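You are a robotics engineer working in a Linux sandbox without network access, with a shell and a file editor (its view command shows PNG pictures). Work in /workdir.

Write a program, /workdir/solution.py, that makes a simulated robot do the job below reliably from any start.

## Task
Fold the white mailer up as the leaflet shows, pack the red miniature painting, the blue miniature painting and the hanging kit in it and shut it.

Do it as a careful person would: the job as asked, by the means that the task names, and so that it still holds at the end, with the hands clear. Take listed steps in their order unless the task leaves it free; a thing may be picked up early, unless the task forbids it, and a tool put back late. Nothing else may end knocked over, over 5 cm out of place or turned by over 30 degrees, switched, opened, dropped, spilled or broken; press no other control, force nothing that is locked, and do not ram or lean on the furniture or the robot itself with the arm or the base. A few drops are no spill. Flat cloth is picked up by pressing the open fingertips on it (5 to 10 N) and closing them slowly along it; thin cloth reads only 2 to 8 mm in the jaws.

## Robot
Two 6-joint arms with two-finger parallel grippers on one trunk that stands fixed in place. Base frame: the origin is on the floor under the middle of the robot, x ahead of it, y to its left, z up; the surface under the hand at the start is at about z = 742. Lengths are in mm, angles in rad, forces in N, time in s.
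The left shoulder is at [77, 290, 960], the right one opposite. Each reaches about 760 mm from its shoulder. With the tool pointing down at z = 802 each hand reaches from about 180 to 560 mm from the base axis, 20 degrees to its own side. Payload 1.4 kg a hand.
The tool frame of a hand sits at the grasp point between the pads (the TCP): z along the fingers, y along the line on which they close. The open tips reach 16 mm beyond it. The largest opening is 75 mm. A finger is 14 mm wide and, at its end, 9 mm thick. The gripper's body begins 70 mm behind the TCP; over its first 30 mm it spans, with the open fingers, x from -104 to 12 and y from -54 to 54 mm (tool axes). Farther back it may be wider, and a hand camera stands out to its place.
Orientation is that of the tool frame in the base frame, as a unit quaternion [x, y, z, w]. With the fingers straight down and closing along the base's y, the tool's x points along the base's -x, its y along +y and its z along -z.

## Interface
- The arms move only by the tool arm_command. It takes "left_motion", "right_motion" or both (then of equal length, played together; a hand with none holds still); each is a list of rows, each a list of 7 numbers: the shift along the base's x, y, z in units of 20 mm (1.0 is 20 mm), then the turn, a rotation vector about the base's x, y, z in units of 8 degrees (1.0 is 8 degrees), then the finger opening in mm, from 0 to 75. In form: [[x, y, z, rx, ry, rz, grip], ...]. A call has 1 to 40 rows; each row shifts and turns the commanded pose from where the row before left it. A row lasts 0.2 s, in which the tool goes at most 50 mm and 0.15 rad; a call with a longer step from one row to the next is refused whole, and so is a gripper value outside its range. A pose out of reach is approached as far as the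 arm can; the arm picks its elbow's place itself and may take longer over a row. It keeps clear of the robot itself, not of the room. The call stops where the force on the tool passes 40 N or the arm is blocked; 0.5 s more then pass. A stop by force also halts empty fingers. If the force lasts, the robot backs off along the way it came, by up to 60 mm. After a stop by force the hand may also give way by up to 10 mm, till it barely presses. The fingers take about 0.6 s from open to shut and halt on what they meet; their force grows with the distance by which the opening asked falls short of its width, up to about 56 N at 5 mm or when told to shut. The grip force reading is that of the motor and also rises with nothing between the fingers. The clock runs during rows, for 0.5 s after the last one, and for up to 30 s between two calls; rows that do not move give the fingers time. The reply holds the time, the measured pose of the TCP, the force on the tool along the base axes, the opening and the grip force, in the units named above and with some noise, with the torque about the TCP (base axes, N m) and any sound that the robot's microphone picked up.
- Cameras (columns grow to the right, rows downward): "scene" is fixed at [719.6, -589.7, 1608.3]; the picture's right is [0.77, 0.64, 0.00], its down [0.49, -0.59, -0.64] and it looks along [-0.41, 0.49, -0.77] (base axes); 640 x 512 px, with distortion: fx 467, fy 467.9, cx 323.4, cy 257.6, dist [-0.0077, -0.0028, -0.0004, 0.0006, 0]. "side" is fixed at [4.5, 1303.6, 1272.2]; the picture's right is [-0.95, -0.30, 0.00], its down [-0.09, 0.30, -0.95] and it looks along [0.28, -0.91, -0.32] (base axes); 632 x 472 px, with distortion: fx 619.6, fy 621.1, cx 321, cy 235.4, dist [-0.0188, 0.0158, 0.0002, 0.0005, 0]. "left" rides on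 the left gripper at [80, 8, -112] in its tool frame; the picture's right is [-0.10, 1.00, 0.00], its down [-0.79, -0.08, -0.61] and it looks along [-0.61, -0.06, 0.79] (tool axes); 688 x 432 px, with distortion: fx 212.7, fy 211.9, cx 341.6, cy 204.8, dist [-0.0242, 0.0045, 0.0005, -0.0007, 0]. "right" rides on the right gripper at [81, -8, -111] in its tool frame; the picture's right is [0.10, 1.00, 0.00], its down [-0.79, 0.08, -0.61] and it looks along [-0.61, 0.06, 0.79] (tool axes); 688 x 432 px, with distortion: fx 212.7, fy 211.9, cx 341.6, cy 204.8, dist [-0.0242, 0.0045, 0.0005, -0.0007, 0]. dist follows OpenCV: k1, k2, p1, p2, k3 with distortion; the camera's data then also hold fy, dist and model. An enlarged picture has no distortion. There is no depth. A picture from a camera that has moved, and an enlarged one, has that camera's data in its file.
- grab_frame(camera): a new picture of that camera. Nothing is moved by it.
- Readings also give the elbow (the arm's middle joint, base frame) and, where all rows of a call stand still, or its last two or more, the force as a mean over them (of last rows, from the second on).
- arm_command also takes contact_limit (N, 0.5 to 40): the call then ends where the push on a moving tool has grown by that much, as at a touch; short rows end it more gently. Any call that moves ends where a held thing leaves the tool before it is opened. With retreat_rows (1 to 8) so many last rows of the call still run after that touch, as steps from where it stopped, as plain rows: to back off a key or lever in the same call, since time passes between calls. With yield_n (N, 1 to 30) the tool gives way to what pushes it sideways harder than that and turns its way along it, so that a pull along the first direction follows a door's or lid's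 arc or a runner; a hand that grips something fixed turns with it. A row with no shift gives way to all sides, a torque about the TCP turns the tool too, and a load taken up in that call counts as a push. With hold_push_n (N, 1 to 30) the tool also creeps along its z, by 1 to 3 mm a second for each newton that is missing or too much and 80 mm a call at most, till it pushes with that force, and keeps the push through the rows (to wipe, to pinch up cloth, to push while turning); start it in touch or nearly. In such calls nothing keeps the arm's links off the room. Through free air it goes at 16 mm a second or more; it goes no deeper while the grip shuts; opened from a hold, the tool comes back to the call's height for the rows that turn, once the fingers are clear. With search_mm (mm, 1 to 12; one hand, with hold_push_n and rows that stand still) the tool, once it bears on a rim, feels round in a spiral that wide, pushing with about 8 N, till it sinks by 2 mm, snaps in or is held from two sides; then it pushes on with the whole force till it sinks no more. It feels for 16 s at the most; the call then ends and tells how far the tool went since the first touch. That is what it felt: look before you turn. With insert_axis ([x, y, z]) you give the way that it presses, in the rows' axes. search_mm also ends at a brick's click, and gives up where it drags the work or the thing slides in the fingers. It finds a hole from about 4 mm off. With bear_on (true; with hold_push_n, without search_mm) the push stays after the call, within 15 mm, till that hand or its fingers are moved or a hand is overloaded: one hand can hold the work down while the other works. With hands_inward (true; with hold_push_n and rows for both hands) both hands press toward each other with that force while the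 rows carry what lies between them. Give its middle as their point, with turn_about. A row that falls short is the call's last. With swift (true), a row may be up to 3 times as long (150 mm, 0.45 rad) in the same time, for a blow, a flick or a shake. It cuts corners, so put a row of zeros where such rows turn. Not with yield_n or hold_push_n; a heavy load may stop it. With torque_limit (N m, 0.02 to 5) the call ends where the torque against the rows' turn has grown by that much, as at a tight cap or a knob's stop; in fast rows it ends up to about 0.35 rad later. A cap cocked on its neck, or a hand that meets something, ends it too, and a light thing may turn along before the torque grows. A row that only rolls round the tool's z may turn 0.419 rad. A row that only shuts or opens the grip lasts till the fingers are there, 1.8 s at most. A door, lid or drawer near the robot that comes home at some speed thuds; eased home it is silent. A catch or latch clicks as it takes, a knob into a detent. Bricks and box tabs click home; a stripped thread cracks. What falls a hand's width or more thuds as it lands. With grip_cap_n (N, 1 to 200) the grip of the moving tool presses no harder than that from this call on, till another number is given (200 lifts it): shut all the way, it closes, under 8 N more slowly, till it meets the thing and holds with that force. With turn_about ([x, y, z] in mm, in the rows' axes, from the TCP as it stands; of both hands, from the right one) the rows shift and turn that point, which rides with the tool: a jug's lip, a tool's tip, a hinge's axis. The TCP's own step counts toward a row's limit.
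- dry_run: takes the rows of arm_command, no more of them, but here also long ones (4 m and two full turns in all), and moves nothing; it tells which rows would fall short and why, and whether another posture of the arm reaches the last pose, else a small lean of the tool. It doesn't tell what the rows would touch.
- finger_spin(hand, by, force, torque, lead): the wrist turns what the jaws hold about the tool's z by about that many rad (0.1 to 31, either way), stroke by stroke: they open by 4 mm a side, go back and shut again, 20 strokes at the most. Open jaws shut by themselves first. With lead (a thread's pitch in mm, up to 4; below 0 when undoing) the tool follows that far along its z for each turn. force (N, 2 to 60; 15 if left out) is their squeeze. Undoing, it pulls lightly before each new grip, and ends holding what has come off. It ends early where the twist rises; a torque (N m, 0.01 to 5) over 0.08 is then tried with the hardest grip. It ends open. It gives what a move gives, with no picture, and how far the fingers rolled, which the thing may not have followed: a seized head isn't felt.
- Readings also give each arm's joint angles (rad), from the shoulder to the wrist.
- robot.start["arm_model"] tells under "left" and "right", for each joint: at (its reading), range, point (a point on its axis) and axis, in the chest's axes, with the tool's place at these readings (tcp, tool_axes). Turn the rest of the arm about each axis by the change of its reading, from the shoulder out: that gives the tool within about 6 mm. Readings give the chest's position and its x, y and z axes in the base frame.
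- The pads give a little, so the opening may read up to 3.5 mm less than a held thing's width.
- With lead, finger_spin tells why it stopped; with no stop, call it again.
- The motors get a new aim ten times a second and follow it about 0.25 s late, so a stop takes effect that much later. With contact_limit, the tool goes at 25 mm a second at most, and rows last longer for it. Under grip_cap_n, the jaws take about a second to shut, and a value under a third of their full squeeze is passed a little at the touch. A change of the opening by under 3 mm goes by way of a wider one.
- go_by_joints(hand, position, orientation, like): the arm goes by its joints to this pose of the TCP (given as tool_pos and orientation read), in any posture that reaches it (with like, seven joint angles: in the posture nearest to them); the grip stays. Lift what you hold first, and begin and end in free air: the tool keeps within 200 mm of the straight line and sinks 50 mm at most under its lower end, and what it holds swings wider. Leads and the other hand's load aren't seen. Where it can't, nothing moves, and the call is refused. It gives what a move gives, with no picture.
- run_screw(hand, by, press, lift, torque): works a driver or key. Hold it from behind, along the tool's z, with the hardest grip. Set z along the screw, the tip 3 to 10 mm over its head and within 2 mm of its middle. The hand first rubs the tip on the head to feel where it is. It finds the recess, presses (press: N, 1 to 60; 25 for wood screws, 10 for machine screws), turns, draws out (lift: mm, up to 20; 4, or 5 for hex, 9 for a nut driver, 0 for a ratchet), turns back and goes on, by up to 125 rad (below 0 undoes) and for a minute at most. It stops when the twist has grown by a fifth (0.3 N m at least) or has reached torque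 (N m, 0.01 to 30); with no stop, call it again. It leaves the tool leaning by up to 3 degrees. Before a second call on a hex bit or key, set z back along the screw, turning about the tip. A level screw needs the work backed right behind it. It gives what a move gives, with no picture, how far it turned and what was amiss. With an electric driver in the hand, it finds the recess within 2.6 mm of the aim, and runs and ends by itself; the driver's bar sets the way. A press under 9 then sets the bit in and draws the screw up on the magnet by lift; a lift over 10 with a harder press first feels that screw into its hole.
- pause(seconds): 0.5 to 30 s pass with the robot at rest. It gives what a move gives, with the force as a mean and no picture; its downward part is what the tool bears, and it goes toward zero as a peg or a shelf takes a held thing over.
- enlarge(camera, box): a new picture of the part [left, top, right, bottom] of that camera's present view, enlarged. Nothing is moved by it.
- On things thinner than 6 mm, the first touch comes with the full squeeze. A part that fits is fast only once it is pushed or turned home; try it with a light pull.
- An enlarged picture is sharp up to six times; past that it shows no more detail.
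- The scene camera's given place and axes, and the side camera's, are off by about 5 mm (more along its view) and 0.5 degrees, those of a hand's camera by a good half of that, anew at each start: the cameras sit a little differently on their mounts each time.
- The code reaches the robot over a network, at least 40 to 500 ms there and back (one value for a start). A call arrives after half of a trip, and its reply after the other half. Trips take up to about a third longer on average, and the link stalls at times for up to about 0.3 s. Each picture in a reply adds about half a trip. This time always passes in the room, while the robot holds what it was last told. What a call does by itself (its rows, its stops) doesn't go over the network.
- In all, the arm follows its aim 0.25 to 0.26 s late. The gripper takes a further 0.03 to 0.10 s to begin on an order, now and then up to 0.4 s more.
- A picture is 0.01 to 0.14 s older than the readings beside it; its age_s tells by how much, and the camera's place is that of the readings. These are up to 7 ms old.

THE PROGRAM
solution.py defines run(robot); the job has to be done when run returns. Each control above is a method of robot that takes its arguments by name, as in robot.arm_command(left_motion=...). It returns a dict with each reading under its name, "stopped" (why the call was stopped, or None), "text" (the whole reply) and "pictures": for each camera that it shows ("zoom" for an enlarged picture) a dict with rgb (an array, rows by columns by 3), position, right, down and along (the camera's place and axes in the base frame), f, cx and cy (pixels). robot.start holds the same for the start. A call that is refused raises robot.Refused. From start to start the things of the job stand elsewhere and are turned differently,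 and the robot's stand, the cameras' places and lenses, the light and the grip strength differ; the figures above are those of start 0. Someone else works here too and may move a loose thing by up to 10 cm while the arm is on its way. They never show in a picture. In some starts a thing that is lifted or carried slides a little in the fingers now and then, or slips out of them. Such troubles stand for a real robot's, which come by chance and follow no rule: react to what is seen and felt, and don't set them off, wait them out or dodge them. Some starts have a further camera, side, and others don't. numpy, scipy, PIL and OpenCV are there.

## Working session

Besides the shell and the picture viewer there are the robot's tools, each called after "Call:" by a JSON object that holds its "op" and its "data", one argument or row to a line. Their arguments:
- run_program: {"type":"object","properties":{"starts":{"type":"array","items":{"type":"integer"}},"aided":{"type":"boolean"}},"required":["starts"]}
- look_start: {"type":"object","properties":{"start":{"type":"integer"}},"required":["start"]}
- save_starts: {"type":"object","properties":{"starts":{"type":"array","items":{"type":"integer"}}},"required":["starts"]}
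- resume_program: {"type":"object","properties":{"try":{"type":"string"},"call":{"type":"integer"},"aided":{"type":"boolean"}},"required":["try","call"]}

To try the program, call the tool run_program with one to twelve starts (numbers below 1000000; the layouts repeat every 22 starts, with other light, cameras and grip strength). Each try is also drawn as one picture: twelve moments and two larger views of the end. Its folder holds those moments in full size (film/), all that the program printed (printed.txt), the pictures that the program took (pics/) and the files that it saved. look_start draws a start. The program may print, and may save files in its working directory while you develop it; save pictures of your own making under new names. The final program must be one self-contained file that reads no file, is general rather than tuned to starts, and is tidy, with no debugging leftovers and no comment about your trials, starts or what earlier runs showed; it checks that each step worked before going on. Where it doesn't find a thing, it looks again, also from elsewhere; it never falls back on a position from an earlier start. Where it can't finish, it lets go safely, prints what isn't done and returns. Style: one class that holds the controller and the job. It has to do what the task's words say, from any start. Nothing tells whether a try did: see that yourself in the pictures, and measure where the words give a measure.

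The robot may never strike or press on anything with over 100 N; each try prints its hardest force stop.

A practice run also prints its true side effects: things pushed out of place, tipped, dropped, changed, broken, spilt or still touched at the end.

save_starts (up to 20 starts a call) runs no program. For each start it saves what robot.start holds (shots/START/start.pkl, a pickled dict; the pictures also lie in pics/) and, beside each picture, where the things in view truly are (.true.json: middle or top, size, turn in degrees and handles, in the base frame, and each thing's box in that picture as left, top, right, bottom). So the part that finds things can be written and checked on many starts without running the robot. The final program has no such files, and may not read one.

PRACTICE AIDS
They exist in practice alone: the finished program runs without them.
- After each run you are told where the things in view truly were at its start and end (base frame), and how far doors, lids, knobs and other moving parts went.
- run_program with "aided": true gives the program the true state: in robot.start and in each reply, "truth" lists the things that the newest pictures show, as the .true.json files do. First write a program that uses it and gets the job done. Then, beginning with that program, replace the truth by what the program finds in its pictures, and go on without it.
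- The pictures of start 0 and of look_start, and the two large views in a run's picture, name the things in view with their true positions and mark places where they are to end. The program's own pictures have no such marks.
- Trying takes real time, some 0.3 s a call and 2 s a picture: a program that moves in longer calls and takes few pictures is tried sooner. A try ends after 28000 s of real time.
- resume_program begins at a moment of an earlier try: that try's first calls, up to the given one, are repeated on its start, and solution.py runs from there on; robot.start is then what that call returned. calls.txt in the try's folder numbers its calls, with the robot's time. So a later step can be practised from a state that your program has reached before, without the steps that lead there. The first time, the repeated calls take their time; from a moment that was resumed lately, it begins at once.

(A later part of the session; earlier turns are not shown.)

```bash
cd /workdir; cat src/c_eye.py src/d_cal.py
```

```text
    # ------------------------------------------------------------ pictures

    def picture(self, camera):
        view = dict(self.call('grab_frame', camera=camera)['pictures'][camera], camera=camera)
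        turn = Rotation.from_matrix(np.array([view['right'], view['down'], view['along']]).T).as_matrix()
        view['pose'] = inv(ROOM) @ pose(turn, view['position'])
        if camera in HANDS:
            view['joints'], view['mount'] = self.read_joints(camera), inv(self.read_pose(camera)) @ view['pose']
            view['pose'] = self.camera_pose(view, self.errors[camera])
        view['colour'] = view['rgb'].astype(np.float32)
        return view

    def camera_pose(self, view, errors):
        mount = view['mount'] @ pose(rot(np.radians(errors[18:21])), errors[21:24])
        return self.true_pose(view['camera'], view['joints'], errors) @ mount

    @staticmethod
    def project(view, points, camera=None):
        """Pixels of points; those behind the lens or far out of its field land far off the picture."""
        camera = view['pose'] if camera is None else camera
        local = (np.asarray(points, float) - camera[:3, 3]) @ camera[:3, :3]
        depth = np.maximum(local[..., 2], 1e-3)
        x, y = np.clip(local[..., 0] / depth, -50, 50), np.clip(local[..., 1] / depth, -50, 50)
        k1, k2, p1, p2, k3 = view.get('dist', (0, 0, 0, 0, 0))
        r2 = np.minimum(x * x + y * y, 5)
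        gain = 1 + r2 * (k1 + r2 * (k2 + r2 * k3))
        x, y = x * gain + 2 * p1 * x * y + p2 * (r2 + 2 * x * x), y * gain + p1 * (r2 + 2 * y * y) + 2 * p2 * x * y
        return np.stack([view['f'] * x + view['cx'], view.get('fy', view['f']) * y + view['cy']], -1)

    @staticmethod
    def sample(view, pixels):
        """Colours at pixels; black off the picture."""
        where = [pixels[..., 1], pixels[..., 0]]
        return np.stack([map_coordinates(view['colour'][..., band], where, order=1) for band in range(3)], -1)

    @staticmethod
    def warmth(colour):
        return (colour[..., 0] - colour[..., 2]) / (colour.sum(-1) + 10)

    def is_wood(self, colour):
        return (self.warmth(colour) > 0.095) & (colour[..., 0] > 45)

    def is_card(self, colour):
        return (np.abs(self.warmth(colour)) < 0.085) & (colour[..., 2] > 85)

    # ------------------------------------------------------------ the mailer's shape

    @staticmethod
    def panel_poses(bend):
        """For each panel, the motion that takes it from the flat blank's middle plane to its place."""
        poses = {}
        for name, (parent, point, axis, _) in PANELS.items():
            turn, point = rot(np.radians(bend[name]) * np.r_[axis, 0.]), np.r_[point, 0.]
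            above = poses[parent] if parent else pose(np.eye(3), (0, 0, CARD / 2))
            poses[name] = above @ pose(turn, point - turn @ point)
        return poses

    def placed(self, box, bend):
        return box @ np.array(list(self.panel_poses(bend).values()))

    @staticmethod
    def rim(name, spacing):
        """Points along a panel's outline, and the outline's direction at each."""
        outline = np.array(PANELS[name][3], float)
        points, directions = [], []
        for start, end in zip(outline, np.roll(outline, -1, 0)):
            length = norm(end - start)
            count = max(1, int(length / spacing)) if length > 5 else 0
            points += [np.r_[start + (end - start) * (index + .5) / count, 0] for index in range(count)]
            directions += [np.r_[end - start, 0] / length] * count
        return np.array(points), np.array(directions)

    def survey(self):
        """The flat blank as a map of panel numbers, and its rims' points: their panels, places and directions."""
        chart = np.full((700, 700), -1, np.int32)
        for number, (*_, outline) in enumerate(PANELS.values()):
            cv2.fillPoly(chart, [np.round(np.array(outline) + 350).astype(np.int32)], number)
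        rims = [self.rim(name, 5) for name in PANELS]
        numbers = np.repeat(np.arange(len(rims)), [len(points) for points, _ in rims])
        return chart, numbers, *map(np.concatenate, zip(*rims))

    def depths(self, poses, eye, points):
        """For each panel and point, how far along the line of sight the panel lies (1: at the point)."""
        start = np.einsum('pji,pj->pi', poses[:, :3, :3], eye - poses[:, :3, 3])[:, None]
        rays = (points - eye) @ poses[:, :3, :3]
        depth = -start[..., 2] / (rays[..., 2] + 1e-9)
        x, y = (np.clip(start[..., axis] + depth * rays[..., axis] + 350.5, 0, 699).astype(int) for axis in (0, 1))
        return np.where((self.chart[y, x] == np.arange(len(poses))[:, None]) & (depth > 0), depth, np.inf)

    def contour(self, view, poses, camera=None):
        """The edges and creases that a view must show; `clear` are the edges of broad faces with no card behind them."""
        camera = view['pose'] if camera is None else camera
        eye, turns, numbers = camera[:3, 3], poses[self.rim_panel, :3, :3], self.rim_panel
        points = np.einsum('nij,nj->ni', turns, self.rim_point) + poses[numbers, :3, 3]
        along, normal = np.einsum('nij,nj->ni', turns, self.rim_direction), turns[:, :, 2]
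        distance, height = norm(points - eye, axis=1), ((eye - points) * normal).sum(1)
        across = np.cross(points - eye, along) * np.sign(height)[:, None]
        across /= norm(across, axis=1)[:, None] + 1e-9
        side = np.sign((across * normal).sum(1))[:, None] * CARD / 2
        shown = self.depths(poses, eye, points).min(0) > 1 - 5 / distance
        points = points + side * normal
        behind = self.depths(poses, eye, points + across * (3.5 * distance / view['f'])[:, None])
        gap, facing = (behind.min(0) - 1) * distance, np.abs((poses[behind.argmin(0), :3, 2] * normal).sum(1))
        pixels = self.project(view, points, camera)
        tangent = self.project(view, points + along, camera) - pixels
        outward = np.c_[-tangent[:, 1], tangent[:, 0]] * (np.sign(height) / (norm(tangent, axis=1) + 1e-9))[:, None]
        shown &= ((pixels > 6) & (pixels < np.array(view['rgb'].shape[1::-1]) - 7)).all(1)
        shown &= (gap > np.where(facing < 0.8, 1, 25)) | (facing > 0.95) & (gap < 8)
        clear = np.isinf(gap) & (np.abs(height) > 0.15 * distance)
        return Contour(*(part[shown] for part in (numbers, self.rim_point + side * (0, 0, 1), pixels, outward, clear)))

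    def edges(self, view, pixels, outward, reach):
        """Seeks the step from card to table along each direction; tells where it was found and how far off."""
        offsets = np.arange(-reach - 4, reach + 4.01, 0.5)
        colour = self.sample(view, pixels[:, None] + offsets[None, :, None] * outward[:, None])
        step = colour[:, 6:-10, 2] - colour[:, 10:-6, 2]
        fitting = (self.warmth(colour[:, 2:-14]) < 0.08) & self.is_wood(colour[:, 16:])
        score = np.where(fitting, step / (1 + (offsets[8:-8] / reach) ** 2), 0)
        rows, best = np.arange(len(pixels)), score.argmax(1)
        found = (score[rows, best] > 14) & (best > 0) & (best < score.shape[1] - 1)
        best = np.clip(best, 1, score.shape[1] - 2)
        before, peak, after = (step[rows, best + index] for index in (-1, 0, 1))
        fine = np.clip((before - after) / (2 * (before - 2 * peak + after) - 1e-6), -1, 1)
        return found, offsets[8:-8][best] + fine / 2

    def search_blank(self, views):
        """The flat blank's rough pose, and how well it matches (0 to 1)."""
        cell = 5
        xs, ys = np.arange(-700, 701, cell), np.arange(50, 901, cell)
        grid = np.stack(np.meshgrid(xs, ys, [CARD]), -1)[:, :, 0]
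        colours = [self.sample(view, self.project(view, grid)) for view in views]
        votes = sum(self.is_card(colour).astype(float) - self.is_wood(colour) for colour in colours)
        votes = np.clip(votes, -1, 1)
        matches = []
        for heading in range(-180, 180, 4):
            shape = np.zeros((141, 141), np.uint8)
            for *_, outline in PANELS.values():
                corners = np.array(outline) @ spin('z', heading)[:2, :2].T / cell + 70
                cv2.fillPoly(shape, [np.round(corners).astype(np.int32)], 1)
            border = cv2.dilate(shape, np.ones((13, 13))) - shape
            score = fftconvolve(votes, (shape / shape.sum() - border / border.sum())[::-1, ::-1], 'same') / 2
            row, column = np.unravel_index(score.argmax(), score.shape)
            matches.append((score[row, column], xs[column], ys[row], heading))
        score, *place = max(matches)
        return flat(*place), score

    def fit_camera(self, view):
        """The camera's pose in the frame of the flat blank, with a weight matrix; None if the fit is poor."""
        camera = inv(self.box) @ view['pose']
        for reach in (28, 16, 8, 4, 3):
            panels, points, pixels, outward, clear = self.contour(view, self.placed(np.eye(4), self.bend), camera)
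            found, offsets = self.edges(view, pixels, outward, reach)
            found &= clear & ~np.isin(panels, [list(PANELS).index(name) for name in LID_PANELS])
            if found.sum() < 50:
                return None
            points, outward = points[found] + (0, 0, CARD / 2), outward[found]
            seen = pixels[found] + offsets[found, None] * outward

            def misses(change):
                moved = camera @ pose(rot(change[:3] / 200), change[3:])
                return ((self.project(view, points, moved) - seen) * outward).sum(1)

            change, left, weight = refine(misses, np.zeros(6), 5, reach / 6)
            camera = camera @ pose(rot(change[:3] / 200), change[3:])
        if np.median(np.abs(left)) > 0.4:
            return None
        spread = inv(weight) + np.diag([.3, .3, .3, .4, .4, .4]) ** 2
        return camera, inv(np.linalg.cholesky(spread))

    def fit_errors(self, sightings):
        """Fits the errors of both arms and the blank's pose to the camera poses that the blank revealed."""
        expected = np.repeat([1.5, .6, .7, 4, .3, 2.5], [6, 6, 3, 3, 3, 3])

        def misses(guess):
            errors, box = dict(zip(HANDS, guess[3:].reshape(2, 24))), flat(*guess[:3])
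            parts = [errors[hand] / expected for hand in HANDS]
            for view, camera, weight in sightings:
                gap = inv(box @ camera) @ self.camera_pose(view, errors[view['camera']])
                parts.append(weight @ np.r_[200 * unrot(gap), gap[:3, 3]])
            return np.concatenate(parts)

        guess = refine(misses, np.r_[unflat(self.box), self.errors['left'], self.errors['right']], 1, 1e3)[0]
        guess, left, _ = refine(misses, guess, 3, 3)
        self.box, self.errors = flat(*guess[:3]), dict(zip(HANDS, guess[3:].reshape(2, 24)))
        return norm(left[48:].reshape(-1, 6), axis=1)

    def prepare(self, view):
        """Adds to a view where it shows wood and the robot, and how its brightness slopes."""
        colour = cv2.GaussianBlur(view['colour'], (0, 0), 0.7)
        robot = ((colour.max(-1) < 85) & (self.warmth(colour) < 0.07)).astype(np.uint8)
        view['free'] = cv2.dilate(cv2.morphologyEx(robot, cv2.MORPH_OPEN, np.ones((5, 5))), np.ones((7, 7))) == 0
        view['wood'] = cv2.morphologyEx(self.is_wood(colour).astype(np.uint8), cv2.MORPH_OPEN, np.ones((3, 3)))
        view['slope'] = np.stack(np.gradient(np.log(colour[..., 2] + 20))[::-1], -1)
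        return view

    def evidence(self, views, box, bend):
        """How well the views bear a shape out: edges count for it, and their lack or wood in its place against it."""
        poses, total = self.placed(box, bend), 0
        for view in views:
            _, _, pixels, outward, _ = self.contour(view, poses)
            x, y = np.round(pixels + np.array([-3, -1, 0, 1])[:, None, None] * outward).astype(int).transpose(2, 0, 1)
            slope = view['slope'][y[1:], x[1:]]
            step = np.abs((slope * outward).sum(-1)) - np.abs(slope[..., 0] * outward[:, 1] - slope[..., 1] * outward[:, 0])
            votes = np.clip((step * [[.7], [1], [.7]]).max(0) / 0.02 - 0.6, -0.6, None)
            votes = np.minimum(votes, 1 + votes / 10) - 1.5 * view['wood'][y[0], x[0]]
            crowding = np.maximum(0, 1 - cdist(pixels, pixels) / 7).sum(1)
            total += (votes / crowding * view['free'][y[2], x[2]]).sum()
        return total

    def fit_box(self, views, box, bend, names, reaches):
        """Fits the mailer's pose and the named creases to its outline against the table; tells the share found."""
        for reach in reaches:
            sights, count = [], 0
            for view in views:
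                panels, points, pixels, outward, clear = self.contour(view, self.placed(box, bend))
                found, offsets = self.edges(view, pixels, outward, reach)
                found &= clear
                sights.append((view, panels[found], np.c_[points, np.ones(len(points))][found],
                               (pixels + offsets[:, None] * outward)[found], outward[found]))
                count += clear.sum()

            def changed(change):
                return box @ flat(*change[:3]), {**bend, **{name: bend[name] + more for name, more in zip(names, change[3:])}}

            def misses(change):
                poses = self.placed(*changed(change))
                return np.concatenate([((self.project(view, np.einsum('nij,nj->ni', poses[panels, :3], points)) - seen)
                                        * outward).sum(1) for view, panels, points, seen, outward in sights]
                                      + [change * np.r_[[.1] * 3, [.4] * len(names)]])

            change, left, _ = refine(misses, np.zeros(3 + len(names)), 3, max(0.7, reach / 5))
            box, bend = changed(change)
        return box, bend, (np.abs(left) < 1).sum() / max(count, 100)

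    def scan(self, views, box, bend, name, span):
        """The angle of one crease that the views bear out best, within a span of its present one."""
        low, high = next(limits for kind, limits in PLAY.items() if name.endswith(kind))
        for step, width in ((2 if name in ('back', 'lid') else 4, span), (1, 3)):
            angles = [angle for angle in bend[name] + np.arange(-width, width + 1, step) if low <= angle <= high]
            bend = max(({**bend, name: angle} for angle in angles or [np.clip(bend[name], low, high)]),
                       key=lambda trial: self.evidence(views, box, trial) - abs(trial[name] - bend[name]) / 100)
        return bend

    def fit_mailer(self, views, box, bend, names):
        """The mailer's pose and shape, starting from a guess at both; the named creases may be far off."""
        walls = ['back'] if bend['back'] > 20 else ['front'] if bend['front'] > 20 else []
        box, bend, _ = self.fit_box(views, box, bend, walls, (24, 12, 6, 3))
        for span in (240, 12):
            for name in names:
                bend = self.scan(views, box, bend, name, span)
            box, bend, share = self.fit_box(views, box, bend, walls, (4, 2))
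        return Fit(self.evidence(views, box, bend), share, box, bend)

    # ------------------------------------------------------------ finding the goods

    def spot(self, view, name, base=0.0):
        """One of the goods as a view shows it, lying at a height: its pose and the fit's miss; None if unseen."""
        hue, saturation, value = np.moveaxis(cv2.cvtColor(view['rgb'], cv2.COLOR_RGB2HSV_FULL).astype(float), -1, 0)
        size, (middle, spread, vivid) = GOODS[name]
        mask = (np.abs(wrap(hue * 360 / 256 - middle)) < spread) & (saturation > vivid) & (value > 35)
        mask = cv2.morphologyEx(mask.astype(np.uint8), cv2.MORPH_CLOSE, np.ones((3, 3)))
        mask = cv2.morphologyEx(mask, cv2.MORPH_OPEN, np.ones((3, 3)))
        corners = np.array(list(itertools.product((-.5, .5), (-.5, .5), (0, 1)))) * size + (0, 0, base)
        directions, fits = polar(1, np.arange(0, 360, 10)), []
        for patch in sorted(cv2.findContours(mask, cv2.RETR_EXTERNAL, cv2.CHAIN_APPROX_SIMPLE)[0], key=cv2.contourArea)[-4:]:
            pixels = patch[:, 0].astype(float)
            ray = np.r_[((pixels.min(0) + pixels.max(0)) / 2 - (view['cx'], view['cy'])) / view['f'], 1]
            depth = (base + 8 - view['pose'][2, 3]) / (view['pose'][2, :3] @ ray)
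            x, y, _ = carry(view['pose'], ray * depth)
            if depth < 0 or abs(x) > 640 or not 150 < y < 720 or cv2.contourArea(patch) * (depth / view['f']) ** 2 < 700:
                continue
            extent = (pixels @ directions).max(0) + 0.5

            def misses(guess):
                return (self.project(view, carry(flat(*guess), corners)) @ directions).max(0) - extent

            for heading in (0, 45, 90, 135):
                place, left, _ = refine(misses, (x, y, heading), 8, 1.5)
                fits.append((np.abs(left).mean() * depth / view['f'], *place))
        if not fits or min(fits)[0] > 12:
            return None
        return flat(*min(fits)[1:]), min(fits)[0]
    # ------------------------------------------------------------ getting ready

    def rest_pose(self, hand):
        return self.aim(hand, *REST)

    def rest(self, hands=HANDS):
        self.travel({hand: (self.rest_pose(hand), 75) for hand in hands})

    def look(self, expected, hands=HANDS):
        """Finds the mailer's pose, and the creases that may have changed, each given with a guess at its angle."""
        guess, views = {**self.bend, **expected}, []
        for stand in (REST, ((240, 410, 250), 12, 5, 15), ((300, 330, 240), 25, 15, -20)):
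            self.travel({hand: (self.aim(hand, *stand), 75) for hand in hands})
            views += [self.prepare(self.picture(hand)) for hand in hands]
            fits = [self.fit_mailer(views, self.box, guess, expected)]
            if fits[0].share < 0.35:
                for bend in (guess, self.bend):
                    boxes = [self.fit_box(views, self.box @ flat(*change), bend, [], (40, 20, 10, 5))[0]
                             for change in itertools.product((-65, 0, 65), (-65, 0, 65), (-15, 15))]
                    box = max(boxes, key=lambda box: self.evidence(views, box, bend))
                    fits.append(self.fit_mailer(views, box, bend, expected))
            best = max(fits, key=lambda fit: fit.evidence)
            self.note('seen', best, expected)
            if best.share > 0.25 and best.evidence > 70:
                self.box, self.bend = best.box, best.bend
                return
        raise Failure('the mailer is not to be seen')

    def recheck(self, *names, hands=HANDS):
        self.look({name: self.bend[name] for name in names}, hands)

    def lies_at(self, place, distance, turn):
        x, y, heading = unflat(inv(flat(*place)) @ self.box)
        return np.hypot(x, y) < distance and abs(heading) < turn

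    def find_blank(self):
        """Finds the flat mailer roughly, and gives the hands' views of it."""
        for stand in (REST, ((200, 400, 280), 10, 10, 45), ((330, 330, 260), 25, 15, -20)):
            self.travel({hand: (self.aim(hand, *stand), 75) for hand in HANDS})
            views = [self.picture(camera) for camera in (*HANDS, 'scene')]
            self.box, match = self.search_blank(views)
            if match > 0.4:
                return views[:2]
        raise Failure('the flat mailer is not to be seen')

    def calibrate(self):
        """Learns the errors of arms and cameras by viewing the flat mailer from many sides; tells if they agree."""
        stands = [((170, 400, 150), 0, 0, 90), ((100, 410, 110), 35, 10, 90), ((130, 460, 120), 10, 30, 45),
                  ((240, 380, 110), -25, 15, 20), ((130, 340, 100), 10, 0, -30), ((90, 330, 90), 45, 0, 0),
                  ((150, 280, 120), 5, -28, 85), ((130, 330, 150), 0, -12, 30)]
        self.errors = {hand: np.zeros(24) for hand in HANDS}
        sightings, views, misses = [], self.find_blank(), []
        for count, stand in enumerate([None] + stands):
            if stand:
                self.move({hand: self.aim(hand, *stand) for hand in HANDS})
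                for hand in HANDS:
                    wanted = self.motor_joints(hand, self.aim(hand, *stand))[0]
                    self.droop[hand] += np.clip(wanted - self.read_joints(hand), -.015, .015) / count
                views = [self.picture(hand) for hand in HANDS]
            fits = [(view, self.fit_camera(view)) for view in views]
            sightings += [(view, *fit) for view, fit in fits if fit]
            if sightings:
                misses = self.fit_errors(sightings)
        self.note('calibrated', len(sightings), misses, unflat(self.box))
        return all(sum(view['camera'] == hand and miss < 5 for (view, *_), miss in zip(sightings, misses)) >= 6
                   for hand in HANDS)

    def note(self, *words):
        pass

    mark = sync = note
```

```bash
cd /workdir; sed -n 1,270p src/e_fold.py
```

```text
    # ------------------------------------------------------------ folding

    @staticmethod
    def sided(hand, x, y, heading=0.0):
        """A frame on the table, written for the right hand and mirrored for the left."""
        return flat(SIGN[hand] * x, y, SIGN[hand] * heading)

    def press(self, hand, goal, frame, push, opening=None, across=0.0):
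        """Comes down on a pose from just above it, then builds up a downward push without sliding."""
        self.move({hand: (up(12) @ goal, opening)}, frame, settle=2)
        self.move({hand: [up(-6) @ goal] * 3}, frame, step=7)
        return self.move({hand: Stop(goal, None, (0, 0, -push), across)}, frame, step=8)

    def standing(self, hand, point, lean, pitch, roll):
        """The pose at which shut fingertips stand on a point of the mailer's upper face."""
        x, y, _ = carry(self.box, (*point, 0))
        goal = self.aim(hand, (SIGN[hand] * x, y, CARD), lean, pitch, roll)
        return up(np.abs(goal[2, :2]) @ (6, PAD)) @ goal

    def pinning(self, hand, goal):
        """A place above a standing pose, and the stop that presses there as hard as the soft wrist allows."""
        joints = self.motor_joints(hand, goal)[0]
        sag = norm((self.order_pose(hand, joints + self.wind_up(hand, joints, (0, 0, -15), 0, 0)) - goal)[:3, 3]) / 15
        return up(50) @ goal @ up(-35), Stop(goal, None, (0, 0, -min(24, 105 / sag)))

    def card(self, bend, names=PANELS):
        """Panels at the given angles as a hull."""
        poses, parts = self.panel_poses({**self.bend, **bend}), {}
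        for name in names:
            rim = self.rim(name, 8)[0]
            rings = [rim.mean(0) + share * (rim[::skip] - rim.mean(0)) for share, skip in ((1, 1), (.7, 2), (.35, 4))]
            parts[name] = carry(self.box @ poses[name], np.concatenate(rings)), CARD / 2
        return parts

    @staticmethod
    def on_side(outer, rolled, along, off):
        """(x, z) of a point on the right side's inner wall, `off` from its outer face."""
        whole = outer + rolled
        return (np.array([93.5, CARD / 2]) + polar(73, outer) + polar(6.5, outer + rolled / 2)
                + polar(along, whole) + polar(off, whole - 90))

    def finger(self, hand, place, push, lean, pitch, roll):
        """A stop with the inner edge of the shut fingertips at (x, z), pushing with a force in that plane."""
        across = -PAD * np.sign(np.cos(np.radians(roll)))
        return Stop(self.aim(hand, (place[0], 0, place[1]), lean, pitch, roll, across), 0,
                    (SIGN[hand] * push[0], 0, push[1]), across)

    def behind(self, hand, angle, normal, axial, *stance):
        """A stop with the fingers behind the edge of a wall whose crease is the frame's y axis."""
        place = polar(WALL, angle) + polar(CARD / 2, angle - 90) + (0, CARD / 2) - polar(18, max(90, angle))
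        return self.finger(hand, place, polar(normal, angle + 90) - polar(axial, angle), *stance)

    def on_front(self, hand, lean, pitch, roll, radius=42, tilt=0, push=(0, 0)):
        """A stop with the front wall between the jaws and the floor tilted up about its back crease."""
        x, z = polar(113, tilt) + polar(radius, 90 - lean)
        goal = flat(0, 56.5, -90 * SIGN[hand]) @ self.aim(hand, (x, 0, z), lean, pitch, roll)
        return Stop(goal, None, (0, -push[0], push[1]))

    def behind_back(self, angle, lean, normal, axial):
        """A stop with the left fingertips behind the back wall, just below the lid's crease."""
        stop = self.finger('left', polar(62, angle) + polar(CARD / 2, angle - 90) + (0, CARD / 2),
                           polar(normal, angle + 90) - polar(axial, angle), lean, 10, 0)
        frame = flat(0, 56.5, -90)
        return stop._replace(pose=frame @ stop.pose, push=frame[:3, :3] @ stop.push)

    def lifting(self, hand, side, *stance):
        """The moves that flick the front wall up by friction on its edge, and those that then bend it over."""
        def at(x, z, lean=-3, push=(0, 0)):
            return self.finger(hand, (x, z), push, lean, *stance)

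        def placed(along, stops):
            frame = self.box @ flat(side * along, -56.5, -90 * SIGN[hand])
            return [stop._replace(pose=frame @ stop.pose, push=frame[:3, :3] @ stop.push) for stop in stops]

        flick = placed(-26, [at(81, 60), at(81, 8), at(81, -4), at(73, -1, -3, (-8.5, -4)), at(73, -1, -3, (-6.5, -4)),
                             at(73, 10, -3, (-6.5, 0))]
                       + [at(*polar(WALL, angle), lean, polar(normal, angle + 90) - polar(6, angle))
                          for angle, normal, lean in ((25, 1.7, 0), (52, 2.7, 5))] + [at(66, 38, 5), at(85, 25, 8)])
        stroke = placed(60, [at(85, 60, 8), at(85, 25, 8), at(82, 8, 8)] + [self.behind(hand, *stop, *stance) for stop in (
            (22, 0, 3, 8), (45, 2.4, 3, 10), (70, 3.4, 1, 12), (95, 5, 1, 15), (108, 6, 2, 15), (85, 2, 0, 15),
            (50, 0, 0, 12))] + [at(60, 110, 8)])
        return flick, stroke

    def plan_front(self, tried):
        """Ways to lift the front wall, best first: the stances, the lifting hand, its moves, and the other's."""
        swept = [self.card({'front': angle}, ('front', 'left front ear', 'right front ear')) for angle in (60, 90, 120)]
        lifts, plans = [], []
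        for lift in itertools.product(HANDS, (1, -1), (-8, -20, 5, 20), (0, 180)):
            flick, stroke = self.lifting(*lift)
            keys = [flick[1], flick[7], stroke[2], stroke[7]]
            room = min(30, *(self.margin(lift[0], stop.pose) for stop in keys)) - abs(lift[2] + 5) / 5
            lifts.append((room, lift, flick, stroke))
        for room, lift, flick, stroke in sorted(lifts, key=lambda lift: -lift[0])[:8]:
            hand, side = lift[:2]
            lifters = [self.hull(hand, self.wound(hand, stop), 0) for stop in (flick[4], flick[7], stroke[7])]
            for stance in itertools.product((55, 40, 20), (0, 25, -20), (0, 45)):
                goal = self.standing(OTHER[hand], (-42 * side, 22), *stance)
                above, pin = self.pinning(OTHER[hand], goal)
                holders = [self.hull(OTHER[hand], place, 0) for place in (goal, self.wound(OTHER[hand], pin))]
                if all(lifters) and all(holders):
                    gaps = [(self.gap(holder, lifter) - 45) / 2 for lifter in lifters for holder in holders]
                    gaps += [2 * self.gap(holders[0], card) for card in swept] + [self.trunk_gap(holders[1]) - 10]
                    gaps += [self.margin(OTHER[hand], place) for place in (goal, above)]
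                    worth = min(room, *gaps) - pin.push[2] - 6 * tried.count(lift) - 10 * tried.count(stance)
                    plans.append((worth, [lift, stance], hand, flick, stroke, above, pin))
        return sorted(plans, key=lambda plan: -plan[0])

    def lift_front(self, hand, flick, stroke, above, pin):
        holder = OTHER[hand]
        self.travel({holder: (above, 0)})
        if self.press(holder, pin.pose, np.eye(4), -pin.push[2]):
            if self.bend['front'] < 15:
                self.travel({hand: flick[0]})
                self.move({hand: flick[1]}, settle=1)
                for first, last, step in ((2, 3, 5), (3, 5, 12), (5, 8, 6), (8, 10, 15)):
                    self.move({hand: flick[first:last]}, step=step)
                self.note('flicked')
            else:
                self.travel({hand: stroke[0]})
            self.move({hand: stroke[1:3]}, step=20)
            self.move({hand: stroke[3:8]}, step=12)
            self.note('stroked')
            self.move({hand: stroke[8:]}, step=20)
        self.move({holder: [pin.pose, up(12) @ pin.pose, above]})

    def shove(self):
        """Slides the flat mailer toward a handier place, with the fingertips of both hands standing on it."""
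        start = unflat(self.box)
        way = np.array([60, 415]) - start[:2]
        way *= min(1, 70 / norm(way))
        goals = {hand: self.aim(hand, (SIGN[hand] * start[0] + 80, start[1], CARD + 4), 30, 10, 45) for hand in HANDS}
        self.travel({hand: (up(30) @ goal, 0) for hand, goal in goals.items()})
        self.move(goals, step=10)
        self.move({hand: [Stop(goal, None, (0, 0, -6)), Stop(flat(*way) @ goal, None, (*(way * 2.5 / norm(way)), -6)),
                          flat(*way) @ goal, up(40) @ flat(*way) @ goal] for hand, goal in goals.items()}, step=10)
        self.box = flat(*way) @ self.box
        self.note('shoved')

    def raise_front(self):
        """Lifts the front wall off the table and creases it, so that the mailer can be held by it."""
        tried = []
        for _ in range(7):
            for worth, stances, hand, flick, stroke, above, pin in self.plan_front(tried)[:40]:
                if self.can_do((OTHER[hand], self.way(OTHER[hand], above) + [pin.pose, pin]),
                               (hand, self.way(hand, flick[0]) + flick[1:] + stroke)):
                    tried += stances
                    self.note('plan', worth, stances, pin.push)
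                    self.lift_front(hand, flick, stroke, above, pin)
                    self.look({'front': 55})
                    break
            else:
                self.shove()
                self.recheck('front')
            if self.bend['front'] > 35:
                return
        raise Failure('the front wall could not be lifted')

    def route(self, goal):
        """Poses of the mailer on its way to a goal: it first slides there, then turns."""
        start = unflat(self.box)
        count, turn = int(norm(goal[:2] - start[:2]) / 40) + 1, wrap(goal[2] - start[2])
        slide = np.linspace(start, (*goal[:2], start[2]), count + 1)
        return [flat(*place) for place in np.r_[slide, np.linspace(slide[-1], slide[-1] + (0, 0, turn),
                                                                   int(abs(turn) / 6) + 2)[1:]]]

    def has_card(self, hand):
        return 1 < self.reading[f'{hand}_width'] < 6

    def pinch_front(self, hand, pitch, roll):
        lean = np.clip(88 - self.bend['front'], 0, 30)
        self.travel({hand: (self.on_front(hand, lean, pitch, roll, 115).pose, 55)}, self.box)
        self.move({hand: self.on_front(hand, lean, pitch, roll)}, self.box, settle=1)
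        self.jaws(hand, 0)

    def pull(self, hand, pitch, roll, route, lean):
        """Takes the mailer along a route by its front wall, lifted a little."""
        grip = self.on_front(hand, lean, pitch, roll).pose
        self.move({hand: [up(8) @ place @ grip for place in route + route[-1:]] + [route[-1] @ grip]}, step=25, turn=.1)
        self.box = route[-1]

    def release_front(self, hand, pitch, roll, lean):
        self.jaws(hand, 45)
        self.move({hand: self.on_front(hand, lean, pitch, roll, 115)}, self.box)

    def drag(self, goal, last, hands, keep):
        """Brings the mailer to a goal in as many grips as it takes. With `keep`, the last grip stays."""
        for _ in range(8):
            if not keep and self.lies_at(goal, 20, 8):
                return
            route, lean = self.route(np.array(goal, float)), np.clip(88 - self.bend['front'], 0, 20)

            def length(stance):
                return len(list(itertools.takewhile(lambda place: min(
                    self.margin(stance[0], place @ self.on_front(stance[0], lean, *stance[1:], radius).pose, 45)
                    for radius in (42, 115)) > 8, route)))

            stances = [last] + list(itertools.product(hands, (0, 15, -15, 30), (180, 0)))
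            stance = last if length(last) == len(route) else max(stances, key=length)
            hand, count = stance[0], length(stance)
            self.note('drag', stance, count, len(route))
            if not count:
                break
            self.travel({OTHER[hand]: self.aim(OTHER[hand], (420, 300, 230), 0, 0, 20)})
            self.pinch_front(*stance)
            if self.has_card(hand):
                self.pull(*stance, route[:count], lean)
                self.bend['front'] = 90 - lean
            if keep and stance == last and count == len(route) and self.has_card(hand):
                self.look({}, [OTHER[hand]])
                arrived, self.box = self.lies_at(goal, 14, 7), route[-1]
                if arrived:
                    return
            self.release_front(*stance, lean)
            self.recheck('front')
        raise Failure('the mailer could not be turned')

    def fold_back(self):
        """The right hand holds the front wall throughout; the lid points to the left."""
        crease = self.box @ flat(0, 56.5, -90)

        def tilted(tilt, lean, normal=0):
            return self.on_front('right', lean, 30, 0, 42, tilt, polar(normal, tilt + 90))

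        def left(x, z, lean, pitch=0):
            return self.aim('left', (x, 0, z), lean, pitch, 0, PAD)

        if self.bend['back'] < 25:
            self.travel({'left': (left(60, 80, 48), 0)}, crease)
            self.press('left', left(32, 4, 52), crease, 15)
            self.move({'right': [tilted(30, 0, 1.5), tilted(60, -5, 2.5), tilted(85, -12, 4), tilted(100, -16, 4.5)]},
                      self.box, step=15, turn=.08)
            self.note('rolled')
            self.move({'right': [tilted(80, -8, 2), tilted(50, 0)]}, self.box, step=20, turn=.1)
            self.move({'left': [left(32, 8, 52), left(130, 45, 52), left(270, 60, 58, 10), left(280, 20, 58, 10)]},
                      crease, step=40)
            self.move({'right': [tilted(25, 0), tilted(0, 0)]}, self.box, step=20, turn=.1)
        else:
            self.travel({'left': (left(280, 40, 58, 10), 0)}, crease)
        self.move({'right': tilted(0, -5, -4)}, self.box, step=20, turn=.1)
        self.note('down')
        self.move({'left': left(110, 20, 60, 10)}, crease, step=40)
        for *stop, lean, against in ((45, 60, 0, 0, -5, 0), (70, 58, 2, 1.5, -5, 1), (92, 50, 5, 3, -3, 3),
                                     (115, 40, 6, 3, 20, 2), (140, 30, 7, 2, 48, 0), (168, 25, 10, 0, 55, 0)):
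            self.move({'left': self.behind_back(*stop),
                       'right': self.on_front('right', lean, 30, 0, push=(-against, -5))}, self.box, step=15, turn=.08)
        self.note('over')
        self.call('pause', seconds=30)
        self.move({'left': [self.behind_back(*stop) for stop in ((140, 30, 3, 0), (110, 42, 1, 0), (80, 50, 0, 0))]
                   + [flat(0, 56.5, -90) @ left(45, 20, 50, 10)]}, self.box)
        self.note('back set')

    def fold_front(self):
        """The left fingertips stand on the table behind the back wall, so that the mailer cannot slide."""
        self.press('left', self.aim('left', (16, 0, 0), 50, 10, 0, PAD), self.box @ flat(0, 56.5, -90), 12)
        self.move({'right': [self.on_front('right', lean, 30, 0, push=(0, -push))
                             for lean, push in ((20, 3), (-22, 6), (10, 2))]}, self.box, step=15, turn=.1)
        self.release_front('right', 30, 0, 10)
        self.note('free')
        crease = self.box @ flat(25, -56.5, -90)
        self.move({'right': [(self.aim('right', (75, 0, z), 5, 15), 0) for z in (95, 40)]}, crease)
        for stop in ((60, 0, 0, 5), (78, 2.5, 2, 3), (97, 5, 3.5, 5), (120, 6, 3, 12), (145, 7, 2, 18), (168, 8.5, 1, 20)):
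            self.move({'right': self.behind('right', *stop, 15, 0)}, crease, step=12, turn=.08)
        self.note('over')
        self.call('pause', seconds=30)
        self.move({'right': [self.behind('right', *stop, 15, 0) for stop in ((140, 3, 0, 18), (110, 1, 0, 12), (80, 0, 0, 5))]
                   + [self.aim('right', (30, 0, 120), 5, 15)]}, crease)
        self.note('front set')
        self.move({'left': [self.box @ flat(0, 56.5, -90) @ self.aim('left', (x, 0, z), 50, 10, 0, PAD)
                            for x, z in ((16, 0), (30, 15), (120, 80))]})
```

```bash
cd /workdir; sed -n 270,510p src/e_fold.py
```

```text
                            for x, z in ((16, 0), (30, 15), (120, 80))]})

    def stand_walls(self):
        """Stands the back and the front wall up."""
        ears = {f'{hand} {wall} ear': -22 for hand in HANDS for wall in ('front', 'back')}
        for _ in range(3):
            self.drag(SIDEWAYS, ('right', 30, 0), HANDS[::-1], True)
            self.fold_back()
            self.fold_front()
            self.look({'back': 85, 'front': 92, **ears})
            if self.bend['back'] > 68 and self.bend['front'] > 72:
                self.mark('walls')
                self.drag(STRAIGHT, ('right', 0, 180), ['right'], False)
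                self.recheck(*ears)
                return
        raise Failure('the front and back walls do not stay up')

    def touch(self, hand, point, normal, push, lean, pitch=0.0, roll=0.0, opening=0.0, finger=0):
        """A stop with fingertips on a face with this normal, pushing into it; written for the right hand.

        It is both fingertips, shut, or one of them (finger 1: the outer or far one, -1: the other).
        """
        axes, across = self.aim('right', (0, 0, 0), lean, pitch, roll)[:3, :2], finger * (opening + PAD) / 2
        middle = point + axes @ (np.clip(3 * normal @ axes, -1, 1) * (6, PAD / 2 if finger else PAD))
        return Stop(self.aim(hand, middle, lean, pitch, roll, across), opening, -push * normal * (SIGN[hand], 1, 1), across)

    def on_panel(self, hand, name, bend, x, y, off, push, *stance, face=-1):
        """A stop on a panel's outer face (-1) or its inner one, at a point of the blank; written for the right hand."""
        bend = {**self.bend, **{key.replace(hand, 'right'): self.bend[key] for key in PANELS if hand in key}, **bend}
        motion = self.panel_poses(bend)[name]
        return self.touch(hand, carry(motion, (x, y, face * (CARD / 2 + off))), face * motion[:3, 2], push, *stance)

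    def on_wall(self, hand, angle):
        """The pose for holding the front wall, leaning at this angle, near the hand's own end of it."""
        return self.box @ pose(spin('x', 90 - angle), (0, -56.5, CARD / 2)) @ self.aim(hand, (50, 0, 50), 42, 0, 90)

    def grab_front(self, hand, place):
        """Takes hold of the front wall, stands it upright, slides the mailer to its place and presses it down there."""
        for _ in range(3):
            goal = self.on_wall(hand, self.bend['front'])
            self.travel({hand: (up(60) @ goal, 60)})
            self.move({hand: goal}, settle=2)
            self.jaws(hand, 0)
            if self.has_card(hand):
                stops = [goal, self.on_wall(hand, 87)]
                self.bend['front'] = 87
                if self.lies_at(place, 7, 3):
                    self.move({hand: [Stop(stop, None, (0, 0, -8)) for stop in stops]}, step=8)
                    return
                self.box = flat(*place)
                self.move({hand: [up(2) @ stop for stop in stops[1:] + [self.on_wall(hand, 87)] * 2]}, step=15)
                self.bear_down(hand)
                self.look({}, [OTHER[hand]])
                if self.has_card(hand):
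                    return
            self.let_go(hand)
            self.recheck('front')
        raise Failure('the front wall could not be gripped')

    def bear_down(self, hand):
        self.move({hand: Stop(self.on_wall(hand, 87), None, (0, 0, -8))}, step=10)

    def let_go(self, hand):
        goal = self.on_wall(hand, 87)
        self.move({hand: [goal, (goal, 50), (goal, 50), (goal, 50), up(70) @ goal]})

    def fold_back_ear(self, hand):
        """Swings the ear round. The hand leans well out till its finger plates are ahead of the lid's wing."""
        angles, *course = np.transpose([(-15, 14, 54, 0, 3), (10, 15, 55, 6, 0), (35, 17, 53, 18, -9),
                                        (60, 19, 50, 29, -14), (85, 24, 52, 38, -15), (110, 31, 52, 46, -12),
                                        (128, 35, 48, 49, -4), (145, 30, 30, 47, 3), (162, 20, 14, 45, 2)])

        def at(angle, off=0, force=1):
            height, *stance = (np.interp(angle, angles, values) for values in course)
            stop = self.on_panel(hand, 'right back ear', {'right back ear': angle}, 131, 56.5 + height, off,
                                 force * (0.8 + angle / 75), *stance)
            return stop._replace(push=stop.push + (0, 0, force * np.interp(angle, (0, 30, 90, 140), (0, 1, 1, 0))))

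        start = self.bend[f'{hand} back ear']
        first = at(start, 13, 0).pose
        self.travel({hand: (up(25) @ first @ up(-80), 0)}, self.box)
        self.move({hand: first}, self.box, settle=1)
        self.move({hand: [at(start)] + [at(angle) for angle in angles[1:] if angle > start]}, self.box, step=12, turn=.1)
        self.note('back ear over')
        self.call('pause', seconds=3)
        self.move({hand: [at(145, 0, .5), at(128, 0, 0), at(110, 2, 0), at(85, 8, 0), at(85, 14, 0).pose @ up(-90)]},
                  self.box, step=15)
        self.note('back ear set')

    def fold_front_ear(self, hand):
        """Swings the ear round with the far finger of the open jaws, then squeezes it against its wall.

        While the ear points toward the robot, the finger meets its tip, which sticks, and follows the tip's arc.
        """
        def at(angle, force, off=0, lift=0):
            if angle > 5:
                place = (*((90, -56.5) + polar(40, angle) + polar(CARD / 2 + off, angle - 90)), 35 + lift)
            else:
                place = (*((77 + angle / 5, -61 - off) + polar(52, angle)), 30 + lift)
            push, across = polar(force, angle + 90), 37.5 + PAD * (1 + np.cos(np.radians(angle))) / 2
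            goal = self.aim(hand, place, 45, 0, 90, across, -6 * np.sin(np.radians(angle)))
            return Stop(goal, 75, (SIGN[hand] * push[0], push[1], 0), across)

        start = self.bend[f'{hand} front ear']
        stops = ((-45, 1), (-28, 1), (-12, 1.2), (4, 1.2), (35, 1.4), (70, 2.2), (100, 2.6), (130, 3))
        self.travel({hand: at(start, 0, 18, 80)}, self.box)
        self.move({hand: at(start, 0, 18)}, self.box, settle=1)
        self.move({hand: [at(start, 0)] + [at(*stop) for stop in stops if stop[0] > start + 4]}, self.box, step=12)
        self.move({hand: [(self.aim(hand, (x, -55, 35), 45, 0, 90), opening)
                          for x, opening in ((58, 60), (55, 40), (55, 20))]}, self.box, step=8)
        self.jaws(hand, 0, 15)
        self.note('front ear over')
        self.move({hand: [(self.aim(hand, (55, -55, z), 45, 0, 90), 75) for z in (35, 35, 35, 35, 110)]
                   + [self.aim(hand, (200, -30, 120), 45, 0, 45)]}, self.box, grip_cap_n=200)
        self.note('front ear set')

    def tuck_ears(self, hand):
        """Folds in both ears at one end, while the other hand holds the front wall."""
        folds = {f'{hand} back ear': self.fold_back_ear, f'{hand} front ear': self.fold_front_ear}
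        for _ in range(7):
            left = [ear for ear in folds if self.bend[ear] < 74]
            if not left:
                return
            folds[left[0]](hand)
            self.look({**{name: self.bend[name] for name in ('back', *folds)}, left[0]: 95}, [hand])
        raise Failure(f'the {left[0]} does not stay in')

    def nudge_back(self, hand):
        """Stands the back wall nearly upright by pushing on the lid's wing."""
        start = self.bend['back']
        face = np.sign(start - 85)

        def at(angle, off=0, push=0, x=122):
            return self.on_panel(hand, 'right wing', {'back': angle}, x, 196, off, push, 50, 8, 0, face=face)

        self.travel({hand: at(start, 25, 0, 185)}, self.box)
        self.move({hand: [at(start, 25), at(start), at(85, 0, .5)]}, self.box, step=12)
        self.move({hand: [at(85 + 9 * face)]}, self.box, step=5)
        self.move({hand: [at(85 + 9 * face, 5), at(85 + 9 * face, 5, 0, 190)]}, self.box, step=20)
        self.note('nudged')

    def roll_side(self, hand):
        """Scoops the side strip up while the other hand tips the mailer, and rolls it over the ears."""
        def on(outer, rolled, along, lean, opening=0, force=0, drag=0, off=0):
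            across, whole = -opening / 2 - np.interp(rolled, (70, 110), (PAD, 0)), outer + rolled
            x, z = self.on_side(outer, rolled, along, CARD / 2 + off)
            push = polar(force, whole + 90) + polar(drag, whole)
            return Stop(self.aim(hand, (x, -8, z), lean, 22, 0, across), opening, (SIGN[hand] * push[0], 0, push[1]), across)

        outer, rolled = self.bend[f'{hand} outer'], self.bend[f'{hand} top'] + self.bend[f'{hand} inner']
        if outer < 25:
            edge, grip = self.box @ self.sided(hand, -93.5, 0), self.on_wall(OTHER[hand], 87)
            self.travel({hand: on(18, 0, 110, 50)}, self.box)
            self.move({OTHER[hand]: [grip, up(1) @ edge @ pose(spin('y', -10 * SIGN[hand]), (0, 0, 0)) @ inv(edge) @ grip]},
                      turn=.06)
            self.move({hand: [on(7, 0, 95, 55), on(9, 0, 42, 55)]}, self.box, step=20)
            self.move({OTHER[hand]: [grip, Stop(grip, None, (0, 0, -8))]}, turn=.06, step=10)
            self.note('down')
            stops = [(22, 0, 40, 52, 0, 1.8), (38, 0, 36, 45, 0, 1, -.5), (58, 0, 30, 35, 20, 1.4, -1),
                     (76, 0, 26, 28, 45, 1.8, -1), (88, 0, 24, 22, 55, 2)]
            rolled = 0
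        else:
            rolled = min(rolled, 100)
            lean = np.interp(outer + rolled, (40, 90, 170), (45, 22, 5))
            self.travel({hand: on(outer, rolled, 26, lean, 55, off=35)}, self.box)
            stops = [(outer, rolled, 26, lean, 55), (88, rolled, 24, np.interp(rolled, (0, 80), (22, 5)), 55, 3)]
        self.move({hand: [on(*stop) for stop in stops]}, self.box, step=12, turn=.08)
        self.note('up')
        for stop in ((15, 24, 22, 55, 7, -3), (32, 23, 20, 55, 12, -3), (55, 24, 13, 55, 9, 0), (80, 24, 5, 55, 8, 2),
                     (100, 24, 2, 55, 8, 3), (118, 28, 0, 55, 9, 3), (137, 33, 0, 52, 8, 3), (157, 36, 0, 38, 5, 2)):
            if stop[0] >= rolled:
                self.move({hand: on(90, *stop)}, self.box, step=10, turn=.08)
                if stop[0] == 100:
                    self.call('pause', seconds=25)
                self.note(f'side {stop[0]}')

    def lock_side(self, hand):
        """Squeezes the rolled wall until its tabs are over their slots, then strokes them down till they click."""
        def at(z):
            return self.aim(hand, (92, -12, z), -6, 23)

        clicks = self.clicks
        self.move({hand: (at(38), 38)}, self.box, step=6)
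        for force in (12, 15, 10, 17):
            self.move({hand: [(at(20), 34)]}, self.box, step=6)
            width = self.jaws(hand, 0, force)
            self.note('squeezed')
            if width < 3:
                break
            if self.clicks == clicks:
                self.move({hand: [Stop(at(16), None, (0, 0, -min(25, 2 * force)))] * 3}, self.box, step=5)
                self.note('stroked')
                self.move({hand: [at(15), (at(15), 24), at(15), at(15)]}, self.box, step=8)
            if self.clicks > clicks:
                break
        self.move({hand: [(at(17), 40), at(17), at(17), at(100)]}, self.box, grip_cap_n=200)

    def seat_side(self, hand):
        """Presses on the ridge of the rolled wall, so that its tabs go all the way home."""
        goal = self.aim(hand, (87, -12, 78), 0, 23)
        self.move({hand: [(up(20) @ goal, 0)] * 4 + [goal]}, self.box, step=10)
        self.move({hand: [Stop(goal, None, (0, 0, -27))] * 5}, self.box, step=10)
        self.note('seating')
        self.move({hand: [goal, up(25) @ goal]}, self.box, step=15)
        self.note('seated')

    def double_wall(self, hand):
        """Rolls the side strip into a double wall and locks it, while the other hand holds the front wall."""
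        rolled = {f'{hand} {name}': 90 for name in ('outer', 'top', 'inner')}
        for _ in range(4):
            for _ in range(3):
                if not 82 < self.bend['back'] < 89.5:
                    self.nudge_back(hand)
                    self.look({'back': 85}, [hand])
            clicks = self.clicks
            self.mark(f'{hand} ears')
            self.roll_side(hand)
            self.lock_side(hand)
            self.seat_side(hand)
            self.look(rolled, [hand])
            if self.clicks > clicks and self.bend[f'{hand} outer'] > 80:
                self.bend.update({**rolled, f'{hand} front ear': 90, f'{hand} back ear': 90})
                return
            self.bear_down(OTHER[hand])
        raise Failure(f'the {hand} wall does not lock')

    def fold_ends(self):
        """Tucks in the four ears, then makes both side walls."""
        for hand, steps in (('right', [self.tuck_ears]), ('left', [self.tuck_ears, self.double_wall]),
                            ('right', [self.tuck_ears, self.double_wall])):
            self.grab_front(OTHER[hand], STRAIGHT)
            for step in steps:
                step(hand)
            self.let_go(OTHER[hand])
            self.recheck('back', *[f'{side} {wall} ear' for side in HANDS for wall in ('front', 'back')
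                                   if self.bend[f'{side} outer'] < 25])
            self.mark(f'{hand} end {len(steps)}')
```

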